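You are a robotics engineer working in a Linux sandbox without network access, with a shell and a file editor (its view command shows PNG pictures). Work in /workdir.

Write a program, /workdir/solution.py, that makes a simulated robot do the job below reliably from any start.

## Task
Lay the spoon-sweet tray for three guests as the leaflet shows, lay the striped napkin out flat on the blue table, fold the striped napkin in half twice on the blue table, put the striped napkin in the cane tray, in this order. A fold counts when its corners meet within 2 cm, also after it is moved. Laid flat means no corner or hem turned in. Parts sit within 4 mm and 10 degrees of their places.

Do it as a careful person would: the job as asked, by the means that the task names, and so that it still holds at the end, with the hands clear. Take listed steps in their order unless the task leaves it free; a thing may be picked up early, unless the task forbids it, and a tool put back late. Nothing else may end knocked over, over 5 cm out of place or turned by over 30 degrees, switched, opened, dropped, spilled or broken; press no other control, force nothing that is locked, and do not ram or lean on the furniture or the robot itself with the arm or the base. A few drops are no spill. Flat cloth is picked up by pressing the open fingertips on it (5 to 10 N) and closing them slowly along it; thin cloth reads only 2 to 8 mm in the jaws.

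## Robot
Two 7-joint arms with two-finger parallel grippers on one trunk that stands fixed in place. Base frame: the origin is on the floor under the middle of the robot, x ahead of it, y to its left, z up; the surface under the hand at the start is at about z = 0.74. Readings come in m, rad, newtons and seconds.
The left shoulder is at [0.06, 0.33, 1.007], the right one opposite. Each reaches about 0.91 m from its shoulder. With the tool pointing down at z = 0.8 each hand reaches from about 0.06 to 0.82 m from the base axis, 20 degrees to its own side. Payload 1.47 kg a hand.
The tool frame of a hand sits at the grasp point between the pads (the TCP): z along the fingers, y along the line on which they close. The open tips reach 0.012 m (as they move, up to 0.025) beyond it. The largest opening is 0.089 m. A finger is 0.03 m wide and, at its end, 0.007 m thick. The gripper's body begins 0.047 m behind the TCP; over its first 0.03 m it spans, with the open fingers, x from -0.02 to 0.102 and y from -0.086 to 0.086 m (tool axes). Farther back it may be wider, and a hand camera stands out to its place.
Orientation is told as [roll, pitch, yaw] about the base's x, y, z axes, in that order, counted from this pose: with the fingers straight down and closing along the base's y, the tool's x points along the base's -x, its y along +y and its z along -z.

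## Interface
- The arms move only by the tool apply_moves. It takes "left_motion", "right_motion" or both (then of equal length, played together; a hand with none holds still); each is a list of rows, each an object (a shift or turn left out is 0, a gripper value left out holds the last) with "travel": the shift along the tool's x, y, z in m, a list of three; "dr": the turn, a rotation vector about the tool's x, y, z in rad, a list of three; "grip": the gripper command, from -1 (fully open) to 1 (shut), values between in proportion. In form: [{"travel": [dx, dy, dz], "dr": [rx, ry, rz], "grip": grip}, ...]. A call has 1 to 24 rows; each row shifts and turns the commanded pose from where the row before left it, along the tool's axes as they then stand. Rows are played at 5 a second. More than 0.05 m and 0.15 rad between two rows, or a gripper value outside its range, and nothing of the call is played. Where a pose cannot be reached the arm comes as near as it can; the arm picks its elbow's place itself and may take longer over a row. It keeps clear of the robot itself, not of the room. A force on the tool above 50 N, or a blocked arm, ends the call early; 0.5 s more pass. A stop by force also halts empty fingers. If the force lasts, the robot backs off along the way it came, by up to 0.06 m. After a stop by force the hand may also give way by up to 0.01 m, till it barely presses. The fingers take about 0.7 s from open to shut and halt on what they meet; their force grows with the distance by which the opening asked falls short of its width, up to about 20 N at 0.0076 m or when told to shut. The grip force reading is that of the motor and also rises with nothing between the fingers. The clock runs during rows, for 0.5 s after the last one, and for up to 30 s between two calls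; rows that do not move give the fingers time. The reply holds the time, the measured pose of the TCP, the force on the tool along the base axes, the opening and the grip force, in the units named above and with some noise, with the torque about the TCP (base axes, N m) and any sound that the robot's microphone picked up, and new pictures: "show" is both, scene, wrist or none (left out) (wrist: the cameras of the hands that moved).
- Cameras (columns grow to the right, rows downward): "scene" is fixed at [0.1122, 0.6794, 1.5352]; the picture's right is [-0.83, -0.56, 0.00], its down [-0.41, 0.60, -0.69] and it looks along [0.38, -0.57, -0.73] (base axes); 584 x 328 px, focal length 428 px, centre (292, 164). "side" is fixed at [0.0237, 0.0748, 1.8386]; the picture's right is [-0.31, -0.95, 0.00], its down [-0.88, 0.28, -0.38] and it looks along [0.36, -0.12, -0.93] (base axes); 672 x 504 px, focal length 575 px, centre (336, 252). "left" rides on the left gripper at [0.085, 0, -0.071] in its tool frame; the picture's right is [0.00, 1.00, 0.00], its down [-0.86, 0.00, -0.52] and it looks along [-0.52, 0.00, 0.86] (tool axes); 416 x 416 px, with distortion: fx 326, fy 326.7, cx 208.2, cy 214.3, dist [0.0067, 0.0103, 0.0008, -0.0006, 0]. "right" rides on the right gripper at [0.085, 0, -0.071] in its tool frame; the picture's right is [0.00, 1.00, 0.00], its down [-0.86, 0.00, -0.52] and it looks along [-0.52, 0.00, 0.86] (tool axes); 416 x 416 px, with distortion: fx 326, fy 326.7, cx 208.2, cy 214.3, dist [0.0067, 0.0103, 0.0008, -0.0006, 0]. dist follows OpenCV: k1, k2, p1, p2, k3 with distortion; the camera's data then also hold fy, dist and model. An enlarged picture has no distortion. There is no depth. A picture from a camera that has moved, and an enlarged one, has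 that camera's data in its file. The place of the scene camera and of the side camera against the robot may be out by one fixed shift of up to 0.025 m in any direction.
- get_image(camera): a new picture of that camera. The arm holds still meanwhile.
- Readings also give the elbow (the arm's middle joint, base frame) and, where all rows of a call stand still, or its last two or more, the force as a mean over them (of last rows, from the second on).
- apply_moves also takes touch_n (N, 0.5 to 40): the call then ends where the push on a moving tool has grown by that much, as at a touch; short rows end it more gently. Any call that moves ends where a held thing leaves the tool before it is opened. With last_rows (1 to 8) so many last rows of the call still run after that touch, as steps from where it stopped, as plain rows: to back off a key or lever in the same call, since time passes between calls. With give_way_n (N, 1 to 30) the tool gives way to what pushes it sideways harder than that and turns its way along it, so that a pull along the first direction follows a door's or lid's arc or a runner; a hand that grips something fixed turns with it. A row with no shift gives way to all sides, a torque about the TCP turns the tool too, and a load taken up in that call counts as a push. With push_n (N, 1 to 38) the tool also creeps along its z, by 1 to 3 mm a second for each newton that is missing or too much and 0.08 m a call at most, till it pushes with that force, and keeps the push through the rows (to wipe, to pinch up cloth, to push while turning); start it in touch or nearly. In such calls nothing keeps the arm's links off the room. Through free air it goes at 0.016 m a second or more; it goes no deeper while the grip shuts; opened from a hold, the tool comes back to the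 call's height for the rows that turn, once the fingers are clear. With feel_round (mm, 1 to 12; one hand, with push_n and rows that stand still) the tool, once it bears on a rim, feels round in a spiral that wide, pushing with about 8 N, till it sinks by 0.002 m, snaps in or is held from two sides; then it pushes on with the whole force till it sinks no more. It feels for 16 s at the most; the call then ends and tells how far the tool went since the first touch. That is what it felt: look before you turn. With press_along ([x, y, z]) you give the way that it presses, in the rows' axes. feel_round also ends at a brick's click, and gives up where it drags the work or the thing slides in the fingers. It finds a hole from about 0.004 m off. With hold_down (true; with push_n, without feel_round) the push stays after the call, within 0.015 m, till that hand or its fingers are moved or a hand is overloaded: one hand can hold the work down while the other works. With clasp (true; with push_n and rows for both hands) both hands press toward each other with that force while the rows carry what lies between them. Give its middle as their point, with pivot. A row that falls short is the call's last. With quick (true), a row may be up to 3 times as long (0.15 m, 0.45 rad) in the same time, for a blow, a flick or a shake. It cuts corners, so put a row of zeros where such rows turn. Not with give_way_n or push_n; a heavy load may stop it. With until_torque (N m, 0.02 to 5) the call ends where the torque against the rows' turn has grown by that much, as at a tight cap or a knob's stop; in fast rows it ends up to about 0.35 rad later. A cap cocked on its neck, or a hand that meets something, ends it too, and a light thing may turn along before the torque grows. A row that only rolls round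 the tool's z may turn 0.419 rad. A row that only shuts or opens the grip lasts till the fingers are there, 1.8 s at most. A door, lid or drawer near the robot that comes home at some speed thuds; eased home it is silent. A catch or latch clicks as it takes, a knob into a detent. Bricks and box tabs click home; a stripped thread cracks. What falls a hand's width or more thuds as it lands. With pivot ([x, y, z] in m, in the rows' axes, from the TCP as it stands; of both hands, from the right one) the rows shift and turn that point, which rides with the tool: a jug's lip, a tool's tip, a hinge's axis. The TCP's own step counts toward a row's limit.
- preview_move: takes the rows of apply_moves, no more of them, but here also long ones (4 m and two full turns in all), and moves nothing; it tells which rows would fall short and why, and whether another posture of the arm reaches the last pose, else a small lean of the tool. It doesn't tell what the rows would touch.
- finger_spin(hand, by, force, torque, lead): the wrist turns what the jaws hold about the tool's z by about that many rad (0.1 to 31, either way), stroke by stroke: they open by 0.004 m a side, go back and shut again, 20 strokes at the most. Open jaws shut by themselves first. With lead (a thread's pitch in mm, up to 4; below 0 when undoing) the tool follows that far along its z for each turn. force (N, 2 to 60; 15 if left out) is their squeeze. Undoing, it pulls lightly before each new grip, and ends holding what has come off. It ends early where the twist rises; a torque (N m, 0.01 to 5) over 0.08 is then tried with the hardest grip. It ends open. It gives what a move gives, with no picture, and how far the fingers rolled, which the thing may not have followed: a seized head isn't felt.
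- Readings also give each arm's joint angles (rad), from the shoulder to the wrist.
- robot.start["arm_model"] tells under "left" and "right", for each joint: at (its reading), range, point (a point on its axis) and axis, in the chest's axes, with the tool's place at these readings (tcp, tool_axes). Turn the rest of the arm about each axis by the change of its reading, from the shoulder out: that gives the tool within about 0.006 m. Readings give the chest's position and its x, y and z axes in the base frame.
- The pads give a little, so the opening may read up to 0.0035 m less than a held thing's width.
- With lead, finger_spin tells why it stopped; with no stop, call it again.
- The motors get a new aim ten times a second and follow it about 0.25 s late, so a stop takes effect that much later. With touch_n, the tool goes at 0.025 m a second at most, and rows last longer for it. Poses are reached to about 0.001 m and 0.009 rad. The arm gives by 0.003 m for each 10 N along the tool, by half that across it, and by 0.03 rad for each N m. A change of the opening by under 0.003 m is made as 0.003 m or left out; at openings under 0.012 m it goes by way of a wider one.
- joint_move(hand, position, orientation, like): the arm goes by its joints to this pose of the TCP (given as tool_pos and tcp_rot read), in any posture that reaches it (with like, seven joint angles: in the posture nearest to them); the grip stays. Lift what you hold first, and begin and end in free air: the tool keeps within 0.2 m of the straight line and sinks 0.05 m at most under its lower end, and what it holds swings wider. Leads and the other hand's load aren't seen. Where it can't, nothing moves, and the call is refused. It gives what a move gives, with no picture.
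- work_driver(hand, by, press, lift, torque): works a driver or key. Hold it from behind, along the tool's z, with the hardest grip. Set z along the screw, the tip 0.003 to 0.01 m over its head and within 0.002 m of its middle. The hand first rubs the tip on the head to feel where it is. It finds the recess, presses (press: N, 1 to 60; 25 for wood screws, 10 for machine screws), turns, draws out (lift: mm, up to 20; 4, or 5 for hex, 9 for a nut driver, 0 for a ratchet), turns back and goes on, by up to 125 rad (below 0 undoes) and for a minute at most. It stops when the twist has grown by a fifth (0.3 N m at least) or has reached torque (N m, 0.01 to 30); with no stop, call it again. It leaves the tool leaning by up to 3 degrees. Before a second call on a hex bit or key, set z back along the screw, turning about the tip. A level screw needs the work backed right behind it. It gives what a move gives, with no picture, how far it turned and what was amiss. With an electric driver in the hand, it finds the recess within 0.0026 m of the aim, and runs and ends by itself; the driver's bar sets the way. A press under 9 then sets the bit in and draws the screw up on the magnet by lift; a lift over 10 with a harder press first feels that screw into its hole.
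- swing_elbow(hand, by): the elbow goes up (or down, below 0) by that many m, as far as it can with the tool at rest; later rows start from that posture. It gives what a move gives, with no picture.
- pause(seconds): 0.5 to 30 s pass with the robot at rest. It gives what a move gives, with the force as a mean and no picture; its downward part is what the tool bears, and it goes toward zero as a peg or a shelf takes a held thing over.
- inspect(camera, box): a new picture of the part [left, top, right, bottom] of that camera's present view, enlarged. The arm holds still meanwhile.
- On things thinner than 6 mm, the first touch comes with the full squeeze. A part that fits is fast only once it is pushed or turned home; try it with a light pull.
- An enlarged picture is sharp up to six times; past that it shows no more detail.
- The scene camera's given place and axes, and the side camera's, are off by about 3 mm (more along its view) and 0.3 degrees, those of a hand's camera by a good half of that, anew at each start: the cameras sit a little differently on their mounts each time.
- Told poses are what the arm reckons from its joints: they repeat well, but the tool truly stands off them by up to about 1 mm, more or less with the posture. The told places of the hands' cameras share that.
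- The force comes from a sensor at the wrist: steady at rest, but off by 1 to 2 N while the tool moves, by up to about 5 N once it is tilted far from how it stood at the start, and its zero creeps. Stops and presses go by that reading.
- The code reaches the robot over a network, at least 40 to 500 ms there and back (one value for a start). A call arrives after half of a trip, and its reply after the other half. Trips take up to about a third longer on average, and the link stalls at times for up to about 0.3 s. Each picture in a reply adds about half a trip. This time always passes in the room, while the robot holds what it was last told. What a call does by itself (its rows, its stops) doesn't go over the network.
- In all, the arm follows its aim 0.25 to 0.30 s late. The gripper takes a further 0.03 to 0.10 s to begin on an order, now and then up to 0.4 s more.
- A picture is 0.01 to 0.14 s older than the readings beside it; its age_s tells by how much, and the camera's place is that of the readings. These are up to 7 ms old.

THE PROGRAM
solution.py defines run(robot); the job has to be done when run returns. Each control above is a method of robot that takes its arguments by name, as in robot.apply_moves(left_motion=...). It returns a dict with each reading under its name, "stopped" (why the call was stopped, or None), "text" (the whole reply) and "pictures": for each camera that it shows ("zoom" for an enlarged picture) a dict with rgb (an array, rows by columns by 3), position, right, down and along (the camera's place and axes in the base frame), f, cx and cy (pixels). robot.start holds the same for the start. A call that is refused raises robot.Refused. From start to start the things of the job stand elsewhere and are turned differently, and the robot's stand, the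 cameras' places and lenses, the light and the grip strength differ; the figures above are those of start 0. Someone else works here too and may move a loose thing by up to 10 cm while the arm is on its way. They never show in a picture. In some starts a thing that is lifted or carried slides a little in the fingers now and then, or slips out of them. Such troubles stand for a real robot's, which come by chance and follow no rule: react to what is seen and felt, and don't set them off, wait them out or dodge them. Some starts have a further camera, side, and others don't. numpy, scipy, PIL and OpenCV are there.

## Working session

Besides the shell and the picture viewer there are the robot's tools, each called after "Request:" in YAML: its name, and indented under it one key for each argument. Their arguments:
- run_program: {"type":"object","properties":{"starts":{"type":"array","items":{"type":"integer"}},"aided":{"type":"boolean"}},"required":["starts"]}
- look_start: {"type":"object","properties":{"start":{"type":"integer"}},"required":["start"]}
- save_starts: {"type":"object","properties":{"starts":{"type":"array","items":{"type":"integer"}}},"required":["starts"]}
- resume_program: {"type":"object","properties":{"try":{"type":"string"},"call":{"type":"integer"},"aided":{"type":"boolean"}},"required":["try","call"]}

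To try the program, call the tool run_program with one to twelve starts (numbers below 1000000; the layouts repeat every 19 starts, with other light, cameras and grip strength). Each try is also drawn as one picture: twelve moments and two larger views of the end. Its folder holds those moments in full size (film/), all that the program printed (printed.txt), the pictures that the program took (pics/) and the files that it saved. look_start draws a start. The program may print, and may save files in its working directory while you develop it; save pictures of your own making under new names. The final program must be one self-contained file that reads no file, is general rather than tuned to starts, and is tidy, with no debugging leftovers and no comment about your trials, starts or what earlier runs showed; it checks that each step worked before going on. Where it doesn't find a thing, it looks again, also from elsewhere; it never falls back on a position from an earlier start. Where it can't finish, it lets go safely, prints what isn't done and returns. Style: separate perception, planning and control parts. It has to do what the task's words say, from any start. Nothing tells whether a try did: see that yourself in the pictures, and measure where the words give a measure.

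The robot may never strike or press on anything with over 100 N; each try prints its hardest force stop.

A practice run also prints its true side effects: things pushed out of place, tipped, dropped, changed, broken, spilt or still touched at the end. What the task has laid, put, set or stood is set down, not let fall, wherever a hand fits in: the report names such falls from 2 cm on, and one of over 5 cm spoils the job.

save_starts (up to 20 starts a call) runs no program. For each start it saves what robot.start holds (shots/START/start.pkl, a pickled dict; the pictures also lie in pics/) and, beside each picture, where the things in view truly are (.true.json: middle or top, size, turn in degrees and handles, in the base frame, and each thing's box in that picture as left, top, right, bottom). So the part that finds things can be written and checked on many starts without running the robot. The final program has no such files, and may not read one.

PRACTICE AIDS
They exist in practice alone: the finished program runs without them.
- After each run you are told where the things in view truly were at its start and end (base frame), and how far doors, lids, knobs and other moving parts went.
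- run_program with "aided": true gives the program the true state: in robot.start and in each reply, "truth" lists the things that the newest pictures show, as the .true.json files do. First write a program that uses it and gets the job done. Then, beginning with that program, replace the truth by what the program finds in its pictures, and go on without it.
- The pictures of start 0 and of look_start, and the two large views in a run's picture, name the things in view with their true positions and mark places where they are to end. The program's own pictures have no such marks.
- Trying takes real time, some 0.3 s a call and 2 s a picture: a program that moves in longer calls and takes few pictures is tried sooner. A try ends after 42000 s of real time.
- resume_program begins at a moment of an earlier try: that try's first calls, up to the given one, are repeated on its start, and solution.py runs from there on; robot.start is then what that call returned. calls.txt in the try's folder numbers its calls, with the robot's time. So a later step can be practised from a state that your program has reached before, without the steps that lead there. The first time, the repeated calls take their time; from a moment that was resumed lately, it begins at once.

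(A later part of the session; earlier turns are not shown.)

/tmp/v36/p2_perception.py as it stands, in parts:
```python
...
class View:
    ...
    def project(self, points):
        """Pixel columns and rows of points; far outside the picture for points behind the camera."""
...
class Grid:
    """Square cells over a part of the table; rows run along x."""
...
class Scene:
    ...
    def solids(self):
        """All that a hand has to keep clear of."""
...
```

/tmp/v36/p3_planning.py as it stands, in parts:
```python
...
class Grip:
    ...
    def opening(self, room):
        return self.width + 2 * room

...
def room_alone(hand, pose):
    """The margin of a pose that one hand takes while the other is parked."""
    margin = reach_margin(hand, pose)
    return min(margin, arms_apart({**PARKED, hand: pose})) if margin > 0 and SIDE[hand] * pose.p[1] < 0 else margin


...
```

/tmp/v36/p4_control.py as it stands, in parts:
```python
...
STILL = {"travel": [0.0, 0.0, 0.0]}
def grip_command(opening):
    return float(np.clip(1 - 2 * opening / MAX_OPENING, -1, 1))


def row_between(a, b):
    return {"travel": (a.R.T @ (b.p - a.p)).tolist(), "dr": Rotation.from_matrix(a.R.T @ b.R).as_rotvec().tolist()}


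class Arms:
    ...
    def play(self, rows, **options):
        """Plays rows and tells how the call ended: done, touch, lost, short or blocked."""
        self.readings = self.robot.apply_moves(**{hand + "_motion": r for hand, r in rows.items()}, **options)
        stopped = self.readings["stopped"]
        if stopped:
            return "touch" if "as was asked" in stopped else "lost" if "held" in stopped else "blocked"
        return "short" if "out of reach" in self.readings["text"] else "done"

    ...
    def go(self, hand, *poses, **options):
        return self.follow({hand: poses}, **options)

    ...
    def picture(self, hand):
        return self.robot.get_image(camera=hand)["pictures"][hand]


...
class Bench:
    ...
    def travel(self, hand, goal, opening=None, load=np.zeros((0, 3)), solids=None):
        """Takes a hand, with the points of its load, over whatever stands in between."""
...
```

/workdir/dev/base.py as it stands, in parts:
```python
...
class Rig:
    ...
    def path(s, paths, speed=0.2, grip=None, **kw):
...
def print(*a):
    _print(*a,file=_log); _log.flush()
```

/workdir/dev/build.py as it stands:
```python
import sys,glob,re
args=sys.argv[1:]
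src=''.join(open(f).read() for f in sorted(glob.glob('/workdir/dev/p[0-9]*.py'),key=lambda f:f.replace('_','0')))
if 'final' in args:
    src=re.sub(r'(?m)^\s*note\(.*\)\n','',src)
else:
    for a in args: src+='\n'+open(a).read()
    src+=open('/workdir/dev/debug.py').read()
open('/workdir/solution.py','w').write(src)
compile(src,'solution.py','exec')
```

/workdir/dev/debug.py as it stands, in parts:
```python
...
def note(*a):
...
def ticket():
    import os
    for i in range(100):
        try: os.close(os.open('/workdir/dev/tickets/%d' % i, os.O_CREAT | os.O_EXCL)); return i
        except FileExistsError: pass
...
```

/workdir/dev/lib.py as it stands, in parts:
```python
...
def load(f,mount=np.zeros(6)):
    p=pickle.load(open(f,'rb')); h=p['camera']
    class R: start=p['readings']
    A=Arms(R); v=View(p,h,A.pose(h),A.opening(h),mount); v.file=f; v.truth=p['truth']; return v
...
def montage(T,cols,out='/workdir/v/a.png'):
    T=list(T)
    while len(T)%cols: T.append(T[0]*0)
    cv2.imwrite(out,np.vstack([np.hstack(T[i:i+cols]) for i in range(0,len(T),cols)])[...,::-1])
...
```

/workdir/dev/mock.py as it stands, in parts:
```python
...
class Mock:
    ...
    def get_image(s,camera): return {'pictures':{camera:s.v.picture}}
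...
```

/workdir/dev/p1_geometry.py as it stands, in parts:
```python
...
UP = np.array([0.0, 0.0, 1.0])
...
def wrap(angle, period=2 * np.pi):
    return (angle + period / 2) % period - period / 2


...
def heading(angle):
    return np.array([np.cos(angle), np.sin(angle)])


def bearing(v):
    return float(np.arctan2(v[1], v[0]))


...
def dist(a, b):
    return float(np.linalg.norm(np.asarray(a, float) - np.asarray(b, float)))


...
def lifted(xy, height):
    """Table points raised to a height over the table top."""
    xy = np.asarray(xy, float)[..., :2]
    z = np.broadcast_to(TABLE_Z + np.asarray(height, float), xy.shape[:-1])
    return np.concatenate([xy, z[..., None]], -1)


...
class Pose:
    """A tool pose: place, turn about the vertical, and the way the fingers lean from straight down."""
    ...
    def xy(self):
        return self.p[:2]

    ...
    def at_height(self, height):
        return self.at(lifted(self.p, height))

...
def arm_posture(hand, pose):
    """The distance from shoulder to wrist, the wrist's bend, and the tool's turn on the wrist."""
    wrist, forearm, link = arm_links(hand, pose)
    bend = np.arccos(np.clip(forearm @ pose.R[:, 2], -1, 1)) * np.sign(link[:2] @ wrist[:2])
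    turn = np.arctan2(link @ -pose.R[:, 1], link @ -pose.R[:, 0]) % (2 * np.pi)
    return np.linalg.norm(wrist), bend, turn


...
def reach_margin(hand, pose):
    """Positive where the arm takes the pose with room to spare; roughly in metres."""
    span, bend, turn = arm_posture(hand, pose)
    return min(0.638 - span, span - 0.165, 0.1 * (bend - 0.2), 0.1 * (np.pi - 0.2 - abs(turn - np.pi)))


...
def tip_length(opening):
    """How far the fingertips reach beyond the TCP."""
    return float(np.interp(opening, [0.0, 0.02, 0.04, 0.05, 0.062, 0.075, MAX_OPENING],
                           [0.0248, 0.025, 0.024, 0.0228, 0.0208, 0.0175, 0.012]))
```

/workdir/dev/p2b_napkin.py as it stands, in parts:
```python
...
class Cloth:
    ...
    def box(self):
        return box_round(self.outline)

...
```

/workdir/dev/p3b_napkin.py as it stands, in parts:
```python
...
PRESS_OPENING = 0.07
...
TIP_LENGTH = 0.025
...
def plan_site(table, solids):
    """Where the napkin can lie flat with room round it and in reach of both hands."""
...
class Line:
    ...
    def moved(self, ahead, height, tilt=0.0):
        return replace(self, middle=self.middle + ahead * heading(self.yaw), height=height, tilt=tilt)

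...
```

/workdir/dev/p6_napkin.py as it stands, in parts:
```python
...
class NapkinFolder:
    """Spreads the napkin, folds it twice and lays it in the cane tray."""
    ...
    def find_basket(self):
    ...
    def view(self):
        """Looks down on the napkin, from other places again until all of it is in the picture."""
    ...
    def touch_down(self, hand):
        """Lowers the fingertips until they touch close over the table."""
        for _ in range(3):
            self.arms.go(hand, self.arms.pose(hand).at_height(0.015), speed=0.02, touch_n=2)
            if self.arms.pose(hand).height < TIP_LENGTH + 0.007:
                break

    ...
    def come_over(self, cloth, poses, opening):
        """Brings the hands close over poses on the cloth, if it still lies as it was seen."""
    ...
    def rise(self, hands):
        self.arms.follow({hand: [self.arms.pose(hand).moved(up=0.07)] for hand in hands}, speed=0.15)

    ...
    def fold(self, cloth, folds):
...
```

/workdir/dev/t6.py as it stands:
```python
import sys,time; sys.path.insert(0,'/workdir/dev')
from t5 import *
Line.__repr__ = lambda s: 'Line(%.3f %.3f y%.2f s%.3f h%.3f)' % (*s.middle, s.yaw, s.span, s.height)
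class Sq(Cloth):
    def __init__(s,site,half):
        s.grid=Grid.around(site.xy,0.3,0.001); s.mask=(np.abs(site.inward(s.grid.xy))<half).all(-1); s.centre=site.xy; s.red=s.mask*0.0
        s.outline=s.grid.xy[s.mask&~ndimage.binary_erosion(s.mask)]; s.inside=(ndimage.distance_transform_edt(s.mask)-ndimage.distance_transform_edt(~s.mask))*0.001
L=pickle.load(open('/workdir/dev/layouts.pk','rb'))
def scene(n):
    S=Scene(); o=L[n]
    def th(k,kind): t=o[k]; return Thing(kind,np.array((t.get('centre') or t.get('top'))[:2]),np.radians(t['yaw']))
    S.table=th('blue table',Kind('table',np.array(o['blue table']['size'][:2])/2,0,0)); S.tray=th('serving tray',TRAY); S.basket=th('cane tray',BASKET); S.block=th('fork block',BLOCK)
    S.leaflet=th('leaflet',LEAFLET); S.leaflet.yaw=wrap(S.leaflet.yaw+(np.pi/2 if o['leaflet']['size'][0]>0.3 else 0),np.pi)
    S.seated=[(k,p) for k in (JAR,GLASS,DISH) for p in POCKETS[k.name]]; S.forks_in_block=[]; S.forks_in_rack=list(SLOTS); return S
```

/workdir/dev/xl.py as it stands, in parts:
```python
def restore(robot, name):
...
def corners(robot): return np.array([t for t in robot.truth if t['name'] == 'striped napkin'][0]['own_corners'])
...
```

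```bash
cd /workdir/dev; cat > xs2.py <<'E'
def scoop_pose(point, yaw, lean, opening):
    pose = Pose([0, 0, 0], yaw - np.pi / 2, lean * heading(yaw))
    return pose.at(point - pose.R @ (0.0, -opening / 2, tip_length(opening)))
def show(F, tag, origin, phi):
    r = F.arms.robot; r.get_image(camera='right')
    t = [t for t in r.truth or [] if t['name'] == 'striped napkin']
    if not t: return note('SNAP', tag, r.n, 'unseen')
    C = np.array(t[0]['own_corners']); D = C - origin; a, b = heading(phi), heading(phi + np.pi / 2)
    note('SNAP', tag, r.n, '|'.join('%4.0f %4.0f %4.0f' % (1000 * d[:2] @ a, 1000 * d[:2] @ b, 1000 * d[2]) for d in D), 'E%.0f' % (1000 * max(dist(u, v) for u in C for v in C)), 'w%.1f' % (1000 * F.arms.opening('right')))
    return C
def slide(F, cloth, xy, turn, push=3):
    A = F.arms; best = None
    for yaw in np.arange(8) * np.pi / 4:
        poses = [Pose(lifted(cloth.centre, tip_length(PRESS_OPENING)), yaw), Pose(lifted(xy, tip_length(PRESS_OPENING)), yaw + turn)]
        tw = [arm_posture('right', p)[2] for p in poses]
        m = min(min(room_alone('right', p) for p in poses), 0.02) - 0.002 * abs(np.sin(yaw + turn)) - (abs(tw[0] - tw[1]) > 2.5)
        if best is None or m > best[0]: best = m, poses
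    poses = best[1]; note('SLIDE', best)
    F.come_over(None, {'right': poses[0]}, PRESS_OPENING); F.touch_down('right')
    A.play({'right': [STILL] * 3}, push_n=push)
    A.go('right', poses[1].at_height(A.pose('right').height), speed=0.06, push_n=push)
    F.rise(['right']); F.scene.napkin = xy
def scoop(F, root, phi, C, lam=0.9, w=0.085):
    A, B = F.arms, F.bench; a = np.append(heading(phi), 0)
    D = C - root; low = D[D[:, 2].argmin()]; Lf, delta = np.hypot(low @ a, low[2]), np.arctan2(-low[2], -low @ a); s = Lf - 0.012
    note('FLAP', Lf, delta)
    at = lambda u, z, w=w: scoop_pose(root + u * a + z * UP, phi, lam, w)
    arc = [(min(-Lf * np.cos(t) + s * np.sin(lam), -0.009), max(Lf * np.sin(t) - s * np.cos(lam), -0.05)) for t in np.linspace(-delta, np.pi / 2 - lam, 5)]
    arc[0] = arc[0][0], max(arc[0][1] - 0.005, -0.05); note('ARC', np.array(arc))
    B.travel('right', at(-0.07, 0.07), w); show(F, 'above', root, phi)
    note(A.go('right', at(-0.07, arc[0][1]), at(*arc[0]), speed=0.08)); show(F, 'under', root, phi)
    A.go('right', *(at(*p) for p in arc[1:]), speed=0.03); show(F, 'raised', root, phi)
    ws = np.linspace(w, 0.0, 10); poses = [A.pose('right')] + [at(*arc[-1], o) for o in ws[1:]]
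    A.play({'right': [dict(row_between(p, q), grip=grip_command(o)) for p, q, o in zip(poses, poses[1:], ws[1:])] + [STILL] * 2})
    show(F, 'shut', root, phi)
    return arc[-1]
def tips(F): p = F.arms.pose('right'); return p.p + TIP_LENGTH * p.R[:, 2]
def deliver(F, phi, lam=0.9, hang=0.165):
    A, S = F.arms, F.scene; t0 = tips(F); a = np.append(heading(phi), 0)
    up = [scoop_pose(t0 + hang * (1 - np.cos(t)) * a + hang * np.sin(t) * UP, phi, lam * (1 - t / 2), 0) for t in (0.3, 0.6, 0.9, 1.2, 1.5)]
    up.append(up[-1].moved(up=0.04))
    A.go('right', *up, speed=0.1); show(F, 'hang', tips(F), phi)
    best = None
    for yaw in S.basket.yaw + np.pi / 4 + np.arange(4) * np.pi / 2:
        rim = lifted(S.basket.xy + 0.126 * heading(yaw), 0.022); b = np.append(heading(yaw), 0); R = hang - 0.012
        down = [scoop_pose(rim + (hang + 0.025) * UP + 0.012 * b, yaw, 0.2, 0), scoop_pose(rim + R * UP + 0.012 * b, yaw, 0.2, 0)]
        down += [scoop_pose(rim + R * (np.cos(t) * UP - np.sin(t) * b), yaw, 0.2 + 0.4 * t, 0) for t in (0.4, 0.8, 1.2)]
        down += [scoop_pose(lifted(S.basket.xy - (hang - 0.099 + u) * heading(yaw), h), yaw, 0.75, 0) for u, h in ((-0.01, 0.04), (0.006, 0.02))]
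        m = min(min(reach_margin('right', p) for p in down), 0.03) - 0.003 * abs(wrap(yaw - phi))
        if best is None or m > best[0]: best = m, yaw, down
    m, yaw, down = best; note('DELIVER', m, yaw, down)
    centre = lifted(S.basket.xy, 0.005)
    A.go('right', down[0].at_height(max(down[0].height, A.pose('right').height)), down[0], speed=0.12); show(F, 'over', centre, yaw)
    A.go('right', *down[1:], speed=0.1); show(F, 'in', centre, yaw)
    end = tips(F); ws = np.linspace(0.003, 0.018, 4); poses = [A.pose('right')] + [scoop_pose(end, yaw, 0.75, o) for o in ws[1:]]
    A.play({'right': [dict(row_between(p, q), grip=grip_command(o)) for p, q, o in zip(poses, poses[1:], ws[1:])] + [STILL]})
    p = A.pose('right'); A.go('right', p.moved(-0.022 * heading(yaw), 0.012), p.moved(-0.05 * heading(yaw), 0.03), p.moved(-0.06 * heading(yaw), 0.08), speed=0.06)
    F.find_basket(); show(F, 'stowed', centre, yaw)
E
cat > xr.py <<'E'
def run(robot):
    V = ticket(); robot.tag = 'cloth'
    B = restore(robot, '221'); F = NapkinFolder(B); S = B.scene; A = B.arms
    F.site = plan_site(S.table, [s for s in S.solids() if s is not S.basket]); note('TRAY DONE')
    cloth = F.view(); F.spines = [bearing(cloth.centre - corners(robot)[:, :2].mean(0))]
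    F.fold(cloth, 1)
    cloth = F.view(); C = corners(robot); phi = -0.3; root = lifted((0.29, -0.1), 0.0)
    now = bearing(cloth.centre - C[:, :2].mean(0)); now += wrap(cloth.box().yaw + np.pi / 4 - now, np.pi / 2)
    show(F, 'folded', lifted(cloth.centre, 0), now)
    slide(F, cloth, root[:2] + 0.12 * heading(phi), wrap(phi - now))
    cloth = F.view(); C = show(F, 'turned', lifted(cloth.centre, 0), phi)
    now = phi + wrap(cloth.box().yaw + np.pi / 4 - phi, np.pi / 2); reach = (cloth.centre - C[:, :2].mean(0)) @ heading(now)
    slide(F, cloth, root[:2] + (reach - 0.038) * heading(phi), wrap(phi - now))
    cloth = F.view(); C = show(F, 'out', root, phi)
    root[1] += (C[:, :2].mean(0) - root[:2]) @ heading(phi + np.pi / 2) / np.cos(phi)
    scoop(F, root, phi, C)
    deliver(F, phi)
E
sed -i '/^def _one/,$d' xl.py; tail -3 xl.py; rm -f tickets/*; python3 build.py xl.py xs2.py xr.py; cat mock.py | head -50
```

```text
    _truth(self, 'std')
    self.release(carry)
NapkinFolder.fold = _fold
# kinematic stand-in, only to catch exceptions
import sys; sys.path.insert(0,'/workdir/dev')
from t5 import *
import lib
class Mock:
    class Refused(Exception): pass
    def __init__(s,v):
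        s.start=dict(v.picture['readings']); s.r=dict(s.start); s.v=v; s.n=0; s.floor=0.026; s.held=0.002; s.calls=[]
    def put(s,h,p,R):
        s.r[h+'_tool_pos']=list(p); s.r[h+'_tcp_rot']=list(Rotation.from_matrix(R@TOOL_DOWN).as_euler('xyz'))
        P=Pose.from_axes(p,R,0); j=list(s.r[h+'_joint angles']); j[6]=(arm_posture(h,P)[2]-np.pi)*SIDE[h]; j[2]=0; s.r[h+'_joint angles']=j
    def apply_moves(s,touch_n=None,**kw):
        s.n+=1; s.r=dict(s.r,stopped=None,text=''); L=set()
        for h in HANDS:
            rows=kw.get(h+'_motion')
            if rows is None: continue
            assert 1<=len(rows)<=24; L.add(len(rows))
            p=np.array(s.r[h+'_tool_pos']); R=Rotation.from_euler('xyz',s.r[h+'_tcp_rot']).as_matrix()@TOOL_DOWN
            for r in rows:
                t=np.array(r.get('travel',[0,0,0])); d=np.array(r.get('dr',[0,0,0.])); assert np.linalg.norm(t)<=0.05 and np.linalg.norm(d)<=0.15 and abs(r.get('grip',0))<=1 and len(t)==3,r
                p=p+R@t; R=R@rotation(d)
                if 'grip' in r: s.r[h+'_width']=max((1-r['grip'])/2*MAX_OPENING,s.held); s.r[h+'_grip_force']=20*(r['grip']>0.95)
                if touch_n and p[2]-TABLE_Z<s.floor: p[2]=TABLE_Z+s.floor; s.r['stopped']='as was asked'; break
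            s.put(h,p,R); s.calls.append((h,Pose.from_axes(p,R,0),reach_margin(h,Pose.from_axes(p,R,0))))
        assert len(L)==1
        return s.r
    def get_image(s,camera): return {'pictures':{camera:s.v.picture}}
    def pause(s,**k): return s.r
    swing_elbow=joint_move=pause
def setup(d,n):
    for l in open(d+'/log.txt'):
        if l.startswith('SITE'): x=[float(a) for a in re.findall(r'-?\d+\.\d*',l)]; site=Thing(NAPKIN,np.array(x[:2]),x[2])
    v=load(f'{d}/c{n:03d}.pkl'); t=[t for t in v.truth if t['name']=='striped napkin'][0]
    S=scene_of(d); S.loose=[]; S.seated=[(k,p) for k in (JAR,GLASS,DISH) for p in POCKETS[k.name]]; S.forks_in_block=[]; S.forks_in_rack=list(SLOTS)
    O=[q for q in S.solids() if q is not S.basket]; pv=plan_pivot(site,O); S.basket.xy=S.basket.xy+plan_shift(S.basket,site,pv,S.table,O)
    B=Bench(Mock(v)); B.scene=S; F=NapkinFolder(B); F.site=site; F.pivot=pv; F.spine=0.0; c=Cloth([v],Grid.around(t['centre'][:2],0.28,0.001),S); F.view=lambda:c
    return F,c
if __name__=='__main__':
    d='/workdir/runs/031_start160'
    F,c=setup(d,486); F.flatten(c)
    F,c=setup(d,347); F.flatten(c); F.flatten(c)
    for i in range(5): F.flatten(c)
    F.turn(c,3.0)
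    F,c=setup('/workdir/runs/045_start247',652); F.flatten(c); F.flatten(c)
    F,c=setup(d,401); F.fold(c,0)
    F,c=setup(d,416); F.arms.robot.held=0.003; F.fold(c,1); print(F.arms.robot.n)
    F.find_basket=lambda: F.bench.look('right'); F.arms.robot.held=0.01; F.scene.refresh=lambda *a,**k: True
    try: F.stow(setup(d,431)[1])
    except Setback as e: print(e)
    F.fetch(Thing(NAPKIN,F.scene.basket.xy))
```

Request:
resume_program:
  try: "036_start221"
  call: 163
  aided: true

```text
start 221: the program ran to its end; ended at 540 s after 65 calls; force stops 0; side effects: none; picture: runs/061_start221/film.png
truly, at the start (base frame, m): serving tray middle [0.576, 0.188, 0.761], turned -91.0 degrees; guest glass middle [0.485, 0.5, 0.778], turned 63.0 degrees; sweet dish middle [0.655, 0.618, 0.756], turned 164.0 degrees; sweet fork middle [0.331, 0.151, 0.8], turned -97.0 degrees; guest glass middle [0.347, 0.513, 0.778], turned -124.0 degrees; sweet dish middle [0.445, 0.378, 0.756], turned -93.0 degrees; sweet fork middle [0.328, 0.127, 0.8], turned -97.0 degrees; guest glass middle [0.449, 0.246, 0.778], turned 61.0 degrees; sweet dish middle [0.355, 0.366, 0.756], turned 163.0 degrees; sweet fork middle [0.33, 0.103, 0.8], turned -97.0 degrees; fig sweet jar middle [0.441, 0.144, 0.774], turned -108.0 degrees; striped napkin middle [0.508, -0.041, 0.756], its own corners [[0.399, 0.0, 0.741], [0.44, -0.036, 0.741], [0.592, -0.049, 0.741], [0.527, 0.047, 0.769]], 33% lying open; blue table top [0.655, 0.1, 0.74], turned 90.0 degrees; cane tray top [0.416, -0.315, 0.745], turned 100.0 degrees; fork block middle [0.331, 0.127, 0.757], turned -97.0 degrees; cane tray middle [0.416, -0.315, 0.751], turned -80.0 degrees
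truly, at the end (base frame, m): serving tray middle [0.576, 0.188, 0.761], turned -91.0 degrees; guest glass middle [0.485, 0.5, 0.778], turned 63.0 degrees; sweet dish middle [0.655, 0.618, 0.756], turned 164.0 degrees; sweet fork middle [0.331, 0.151, 0.8], turned -97.0 degrees; guest glass middle [0.347, 0.513, 0.778], turned -124.0 degrees; sweet dish middle [0.445, 0.378, 0.756], turned -93.0 degrees; sweet fork middle [0.328, 0.127, 0.8], turned -97.0 degrees; guest glass middle [0.449, 0.246, 0.778], turned 61.0 degrees; sweet dish middle [0.355, 0.366, 0.756], turned 163.0 degrees; sweet fork middle [0.33, 0.103, 0.8], turned -97.0 degrees; fig sweet jar middle [0.441, 0.144, 0.774], turned -108.0 degrees; striped napkin middle [0.441, -0.479, 0.748], its own corners [[0.492, -0.403, 0.751], [0.49, -0.403, 0.746], [0.498, -0.406, 0.746], [0.499, -0.409, 0.747]], 27% lying open; blue table top [0.655, 0.1, 0.74], turned 90.0 degrees; cane tray top [0.43, -0.493, 0.745], turned 100.0 degrees; cane tray middle [0.43, -0.493, 0.751], turned -80.0 degrees
```

```bash
cd /workdir; grep -v '^  #' runs/061_start221/log.txt | cut -c1-260; cat dev/raw.py
```

```text
TRAY DONE
SNAP view 3 share 0.52 box [141 278] d 5 T 0.51 [270, 2, 270, 7, 271, 269] z [4 4 2 1]
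FOLD Line(0.457 -0.110 y0.13 s0.122 h0.135) Line(0.477 -0.170 y0.00 s0.119 h0.008) 0.0157
UNWIND right [-1.016, -0.438, 0.017, 2.079, 0.005, 1.503, -0.059]
PINCH l2.6 0.0157 Style(opening=0.044, push=8, cover=1.0, inset=0.008, turn=0.0)
PINCH l2.6 r3.2 0.0157 Style(opening=0.044, push=8, cover=1.0, inset=0.008, turn=0.0) CLAMP right
STAGE C 15 {'tips': [[0.4491, -0.0475, 0.7804], [0.4621, -0.1576, 0.7653]], 'C': [[0.362, -0.18, 0.745], [0.557, -0.156, 0.745], [0.561, -0.155, 0.742], [0.36, -0.174, 0.741]], 'w': [0.0026, 0.0032]}
STAGE H 17 {'tips': [[0.2533, -0.1105, 0.8759], [0.253, -0.2301, 0.8754]], 'C': [[0.219, -0.25, 0.776], [0.256, -0.248, 0.775], [0.257, -0.248, 0.767], [0.227, -0.24, 0.765]], 'w': [0.0026, 0.0029]}
STAGE std 19 {'tips': [[0.4765, -0.1117, 0.7479], [0.4776, -0.2287, 0.7491]], 'C': [[0.376, -0.255, 0.745], [0.382, -0.25, 0.741], [0.372, -0.248, 0.741], [0.369, -0.247, 0.742]], 'w': [0.0026, 0.0029]}
UNWIND right [0.435, -0.574, -0.017, 2.288, -0.012, 1.084, 0.009]
SNAP view 26 share 0.27 box [141 144] d 5 T 0.26 [8, 10, 3, 11, 9, 14] z [5 1 1 2]
SNAP folded 27  -96   -6    5| -89   -8    1| -93    1    1| -94    4    2 E14 w88.3
SLIDE (np.float64(0.019255510014924933), [P(0.4305 -0.1767 h0.0188 y4.71 l0.00,0.00), P(0.4046 -0.1355 h0.0188 y3.52 l0.00,0.00)])
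SNAP view 35 share 0.27 box [142 145] d 6 T 0.27 [8, 11, 3, 10, 8, 14] z [5 1 1 2]
SNAP turned 36  -93   -6    5| -87   -9    1| -91    1    1| -92    4    2 E14 w89.0
SLIDE (np.float64(0.01826359332299759), [P(0.4014 -0.1369 h0.0188 y0.00 l0.00,0.00), P(0.3401 -0.1155 h0.0188 y-0.01 l0.00,0.00)])
SNAP view 45 share 0.25 box [141 145] d 12 T 0.27 [14, 12, 5, 11, 11, 16] z [ 2 -9 -5 -1]
SNAP out 46  -39   -6    2| -30   -8   -9| -35    2   -5| -37    4   -1 E16 w89.0
FLAP 0.0318 0.2867
ARC [[-0.015  -0.0263]
 [-0.0163 -0.0138]
 [-0.0157 -0.0063]
 [-0.0134  0.001 ]
 [-0.0094  0.0075]]
SNAP above 48  -40   -4    2| -31   -6   -9| -36    4   -5| -38    6   -1 E16 w84.8
short
SNAP under 50  -40   -4    2| -31   -6   -9| -36    4   -5| -38    6   -1 E16 w84.8
SNAP raised 52  -25   -3   40| -12   -7   11| -16    5   15| -26    8   32 E32 w84.8
SNAP shut 54  -34   -1   30| -13   -8   10| -19    5   15| -33    8   26 E30 w3.8
SNAP hang 56   -6   -1   31|  -2   -7    4|  -4    5   11|  -8    8   28 E29 w3.5
DELIVER 0.0244 4.1013 [P(0.3547 -0.6000 h0.2363 y2.53 l-0.11,-0.16), P(0.3547 -0.6000 h0.1993 y2.53 l-0.11,-0.16), P(0.3979 -0.5383 h0.1861 y2.53 l-0.21,-0.29), P(0.4288 -0.4943 h0.1501 y2.53 l-0.30,-0.43), P(0.4495 -0.4647 h0.0967 y2.53 l-0.39,-0.56), P(0.472
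SNAP over 58  134   -4  238| 137   -8  211| 136    5  218| 133    7  235 E29 w3.5
SNAP in 60  -94   -1   40| -77   -5   19| -82    7   24| -94   10   37 E29 w3.5
   refresh cane tray [ 0.4315 -0.4921] [ 0.0005 -0.001 ] -0.0004 1.0
SNAP stowed 65 -107   -1    6|-106   -2    1|-108    6    1|-106    9    2 E11 w88.3
# raw.py cols size 'run*:nameregex' ... : raw SNAP pictures
import sys,re,glob,pickle,cv2,numpy as np
cols,size=int(sys.argv[1]),int(sys.argv[2]); T=[]
for a in sys.argv[3:]:
    pat,names=a.split(':')
    for d in sorted(glob.glob(f'/workdir/runs/{pat}')):
        L=[('',n) for n in names.split(',')] if names[0].isdigit() else [l.split()[1:3] for l in open(d+'/log.txt') if l.startswith('SNAP') and re.fullmatch(names,l.split()[1])]
        for nm,n in L:
            o=cv2.resize(pickle.load(open(f'{d}/c{int(n):03d}.pkl','rb'))['rgb'],(size,size),interpolation=cv2.INTER_AREA); cv2.putText(o,d.split('/')[-1][:12]+' '+nm+' #'+n,(3,13),0,0.42,(255,255,0),1); T.append(o)
while len(T)%cols: T.append(T[0]*0)
cv2.imwrite('/workdir/v/a.png',np.vstack([np.hstack(T[i:i+cols]) for i in range(0,len(T),cols)])[...,::-1])
```

```bash
cd /workdir/dev; python3 raw.py 4 360 '061*:out|above|under|raised|shut|hang|in|stowed'; grep -A3 -B3 'short' ../runs/061_start221/log.txt | cut -c1-330; grep '#4[7-9]\|#5[0-9]\|#6' ../runs/061_start221/log.txt | grep -v pic | cut -c1-250
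```

```text
  #47 t509/338 travel<scoop R P(0.2395 -0.0857 h0.1107 y4.41 l0.87,-0.27) F[0.5,1.0,1.4] w0.0848 g0
  #48 pic right show<scoop [[0.251,-0.094,0.742],[0.259,-0.099,0.731],[0.257,-0.088,0.735],[0.256,-0.085,0.739]] 0.27
SNAP above 48  -40   -4    2| -31   -6   -9| -36    4   -5| -38    6   -1 E16 w84.8
  #49 t511/340 scoop R P(0.2378 -0.0861 h0.0348 y4.41 l0.86,-0.26) F[0.4,1.1,1.3] w0.0848 g0 right hand out of reach, appro..row 6 (row 6: the arm would meet the robot's body; short by 0.016 m and 0.0 rad)
short
  #50 pic right show<scoop [[0.251,-0.094,0.742],[0.259,-0.099,0.731],[0.257,-0.088,0.735],[0.256,-0.085,0.739]] 0.27
SNAP under 50  -40   -4    2| -31   -6   -9| -36    4   -5| -38    6   -1 E16 w84.8
  #51 t515/349 scoop R P(0.2969 -0.1042 h0.0487 y4.41 l0.86,-0.27) F[0.6,1.2,1.1] w0.0848 g0
  #6 t402/12 travel<come_over<pinch_up L P(0.4505 -0.0471 h0.1294 y4.84 l0.01,-0.06) F[-0.2,0.5,1.0] w0.0442 g0
  #47 t509/338 travel<scoop R P(0.2395 -0.0857 h0.1107 y4.41 l0.87,-0.27) F[0.5,1.0,1.4] w0.0848 g0
  #49 t511/340 scoop R P(0.2378 -0.0861 h0.0348 y4.41 l0.86,-0.26) F[0.4,1.1,1.3] w0.0848 g0 right hand out of reach, appro..row 6 (row 6: the arm would meet the robot's body; short by 0.016 m and 0.0 rad)
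  #51 t515/349 scoop R P(0.2969 -0.1042 h0.0487 y4.41 l0.86,-0.27) F[0.6,1.2,1.1] w0.0848 g0
  #53 t518/362 scoop R P(0.2627 -0.0939 h0.0232 y4.41 l0.86,-0.27) F[1.1,0.9,2.9] w0.0038 g8
  #55 t522/387 deliver R P(0.4230 -0.1442 h0.2360 y4.42 l0.22,-0.06) F[0.3,-0.1,-0.1] w0.0035 g6
  #57 t527/414 deliver R P(0.3527 -0.6002 h0.2354 y2.53 l-0.12,-0.16) F[0.0,-0.6,-1.2] w0.0035 g7
  #59 t532/438 deliver R P(0.4839 -0.4174 h0.0386 y2.53 l-0.43,-0.61) F[0.1,-1.6,-2.3] w0.0035 g7
  #61 t534/445 deliver R P(0.4800 -0.4237 h0.0448 y2.53 l-0.44,-0.62) F[0.2,-1.3,-2.9] w0.0176 g0
  #62 t536/449 deliver R P(0.5137 -0.3742 h0.1246 y2.53 l-0.43,-0.62) F[0.1,-1.4,-2.7] w0.0176 g0
  #63 t540/451 travel<find_basket<deliver R P(0.4099 -0.4828 h0.2325 y2.74 l0.32,-0.13) F[0.3,0.4,0.4] w0.0883 g0
```

View /workdir/v/a.png

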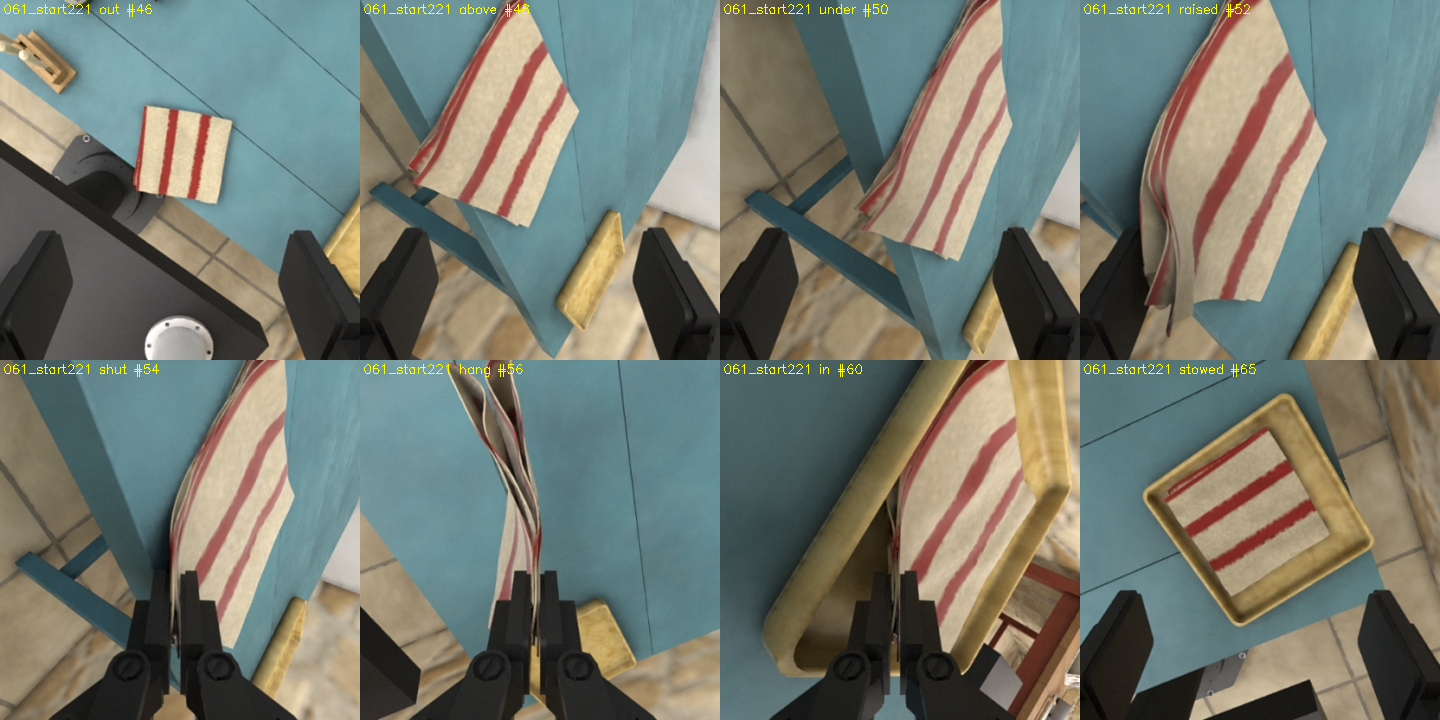

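```bash
cd /workdir/dev
sed -n 1,75p p2_perception.py; python3 - <<'E'
import sys; sys.path.insert(0,'/workdir/dev')
from t6 import *
import json
T=[]
v=load('/workdir/runs/061_start221/c046.pkl'); w=load('/workdir/runs/061_start221/c026.pkl'); print(v.eye,w.eye)
for h in (0.0,-0.066):
  for u in (v,w):
    g=Grid((-0.05,-0.5),(0.35,0.1),0.001); xy=g.xy
    P=u.picture; d=lifted(xy,h)-P['position']; z=d@P['along']; im=cv2.remap(P['rgb'],(P['cx']+P['f']*(d@P['right'])/z).astype(np.float32),(P['cy']+P['f']*(d@P['down'])/z).astype(np.float32),1)
    print(xy.shape, xy[0,0], xy[1,0])
    for x in np.arange(0,0.35,0.05): im[np.abs(xy[...,0]-x)<0.0006]=(255,255,0)
    im[np.abs(xy[...,1]+0.33)<0.0006]=(255,255,0)
    T.append(im)
montage(T,2)
E
```

```text
# ======================================================================================
# Perception
# ======================================================================================

BRIGHTNESS = np.array([1.0, 1.0, 1.0]) / 3
WARMTH = np.array([1.0, 0.0, -1.0])
TABLE_TINT = np.array([-0.27, 0.0, 0.03])


class View:
    """A hand camera's picture in log colours, with the table's colour as zero.
    `tint` stands in for that colour where the picture shows too little of the table."""

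    def __init__(self, picture, hand, tool, opening, mount, tint=TABLE_TINT):
        self.picture, self.hand, self.tool = picture, hand, tool
        self.remount(mount)
        rgb = np.log(picture["rgb"].astype(np.float32) + 8)
        self.clear = np.ones(rgb.shape[:2], np.uint8)
        for side in (-1, 1):
            self.hide(tool.p + finger_corners(opening, side) @ tool.R.T)
        teal = rgb[..., 1] - rgb[..., 0]
        blue = (teal > 0.08) & (rgb[..., 2] - rgb[..., 0] > -0.08) & (self.clear > 0)
        if blue.sum() > 2000:
            table = np.median(rgb[blue & (teal > np.percentile(teal[blue], 75) - 0.08)], 0)
        else:
            table = np.median(rgb[..., 1]) + tint
        self.colour, self.tint = (rgb - table).astype(np.float32), table - table[1]

    def remount(self, mount):
        """Corrects the told camera place by a shift and a turn in the camera's own axes."""
        told = np.array([self.picture[axis] for axis in ("right", "down", "along")]).T
        self.eye = np.array(self.picture["position"]) + told @ mount[:3]
        self.axes = told @ rotation(mount[3:])

    def project(self, points):
        """Pixel columns and rows of points; far outside the picture for points behind the camera."""
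        p = self.picture
        local = (np.asarray(points, float) - self.eye) @ self.axes
        depth = np.maximum(local[..., 2], 1e-3)
        x, y = local[..., 0] / depth, local[..., 1] / depth
        k1, k2, p1, p2, _ = p.get("dist", np.zeros(5))
        r2 = np.minimum(x * x + y * y, 1.5)
        gain = 1 + k1 * r2 + k2 * r2 * r2
        x, y = x * gain + 2 * p1 * x * y + p2 * (r2 + 2 * x * x), y * gain + p1 * (r2 + 2 * y * y) + 2 * p2 * x * y
        uv = np.stack([p["cx"] + p["f"] * x, p["cy"] + p.get("fy", p["f"]) * y], -1) - 0.5
        return np.where(local[..., 2:] > 1e-3, np.clip(uv, -5000, 5000), -5000)

    def hide(self, corners):
        """Marks the part of the picture that a body with these corners covers."""
        corners = corners[(corners - self.eye) @ self.axes[:, 2] > 0.01]
        if len(corners) > 2:
            cv2.fillConvexPoly(self.clear, cv2.convexHull(self.project(corners).round().astype(np.int32)), 0)

    def without(self, things):
        """The same view with all that these things cover hidden."""
        view = copy.copy(self)
        view.clear = self.clear.copy()
        for thing in things:
            view.hide(thing.corners(0.002))
        return view

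    def sees(self, points):
        """The share of these points that is in sight."""
        return self.sample(np.reshape(points, (1, -1, 3)))[1].mean()

    def sample(self, points):
        """Colours at a two-dimensional array of points, and where they are in sight."""
        uv = self.project(points).astype(np.float32)
        colour = cv2.remap(self.colour, uv, None, cv2.INTER_LINEAR, borderMode=cv2.BORDER_REPLICATE)
        return colour, cv2.remap(self.clear, uv, None, cv2.INTER_NEAREST) > 0


def finger_corners(opening, side):
[ 0.3774 -0.0889  1.1957] [ 0.4681 -0.1527  1.1978]
(400, 600, 2) [-0.05 -0.5 ] [-0.049 -0.5  ]
(400, 600, 2) [-0.05 -0.5 ] [-0.049 -0.5  ]
(400, 600, 2) [-0.05 -0.5 ] [-0.049 -0.5  ]
(400, 600, 2) [-0.05 -0.5 ] [-0.049 -0.5  ]
```

View /workdir/v/a.png

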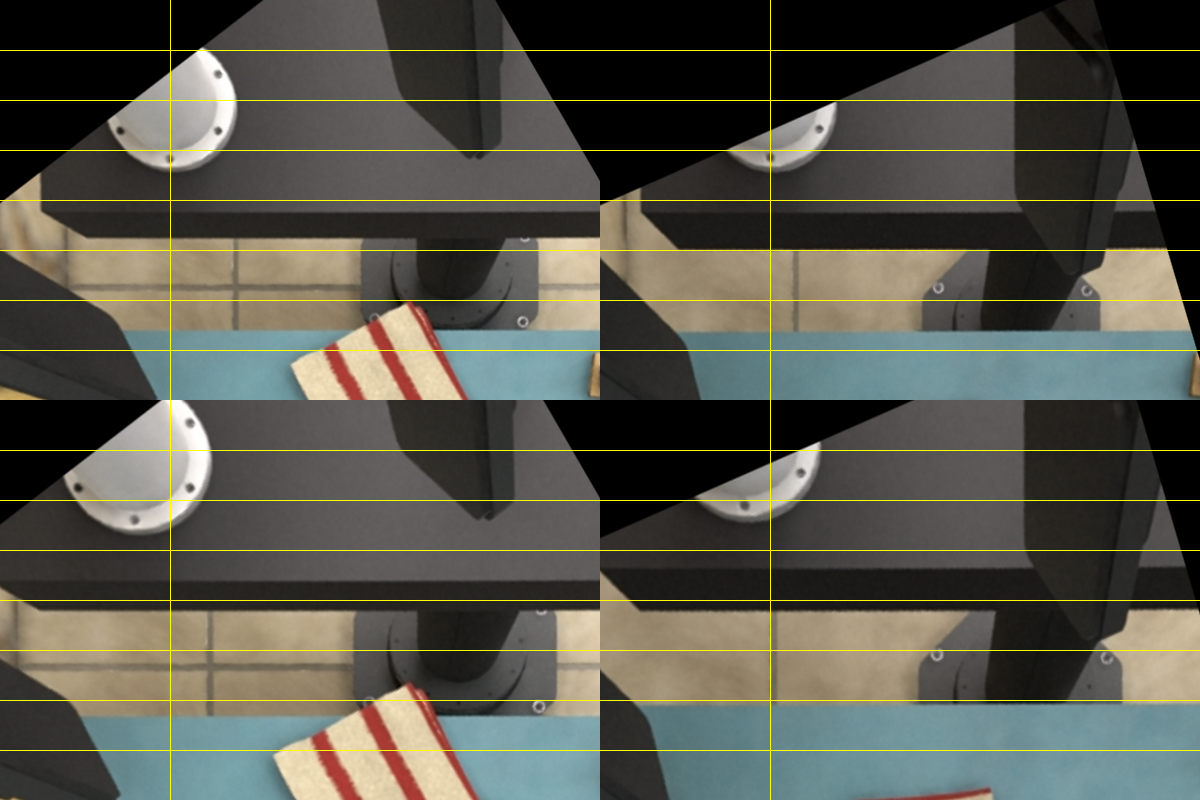

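```bash
cd /workdir/dev
ls ../runs | grep '^054\|^045' | tr '\n' ' '; python3 - <<'E'
import sys; sys.path.insert(0,'/workdir/dev')
from t6 import *
import glob
T=[]
for s in (251,252,256,257,258,260,261,247):
    d=glob.glob('/workdir/runs/0[45][45]_start%d'%s)[0]
    V=[load(f) for f in sorted(glob.glob(d+'/c*.pkl'))[:11]]
    g=Grid((0.0,-0.85),(0.45,0.1),0.0015); xy=g.xy; im=np.zeros(xy.shape[:2]+(3,),np.uint8); bestd=np.full(xy.shape[:2],9.0)
    for v in V:
        uv=v.project(lifted(xy,0)).astype(np.float32); ok=cv2.remap(v.clear,uv,None,cv2.INTER_NEAREST)>0; dd=np.linalg.norm(xy-v.eye[:2],axis=-1); m=ok&(dd<bestd)
        im[m]=cv2.remap(v.picture['rgb'],uv,None,1)[m]; bestd[m]=dd[m]
    for x in np.arange(0,0.45,0.1): im[np.abs(xy[...,0]-x)<0.0008]=(255,255,0)
    im[np.abs(xy[...,1]+0.5)<0.0008]=(255,255,0); im=np.ascontiguousarray(im[::-1,::-1]); cv2.putText(im,'%d L%d'%(s,s%19),(4,14),0,0.5,(255,255,0),1)
    T.append(im)
montage(T,2)
E
```

```text
045_start232 045_start233 045_start234 045_start237 045_start239 045_start240 045_start241 045_start243 045_start246 045_start247 045_start248 045_start250 054_start251 054_start252 054_start253 054_start254 054_start255 054_start256 054_start257 054_start258 054_start259 054_start260 054_start261 054_start262 
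```

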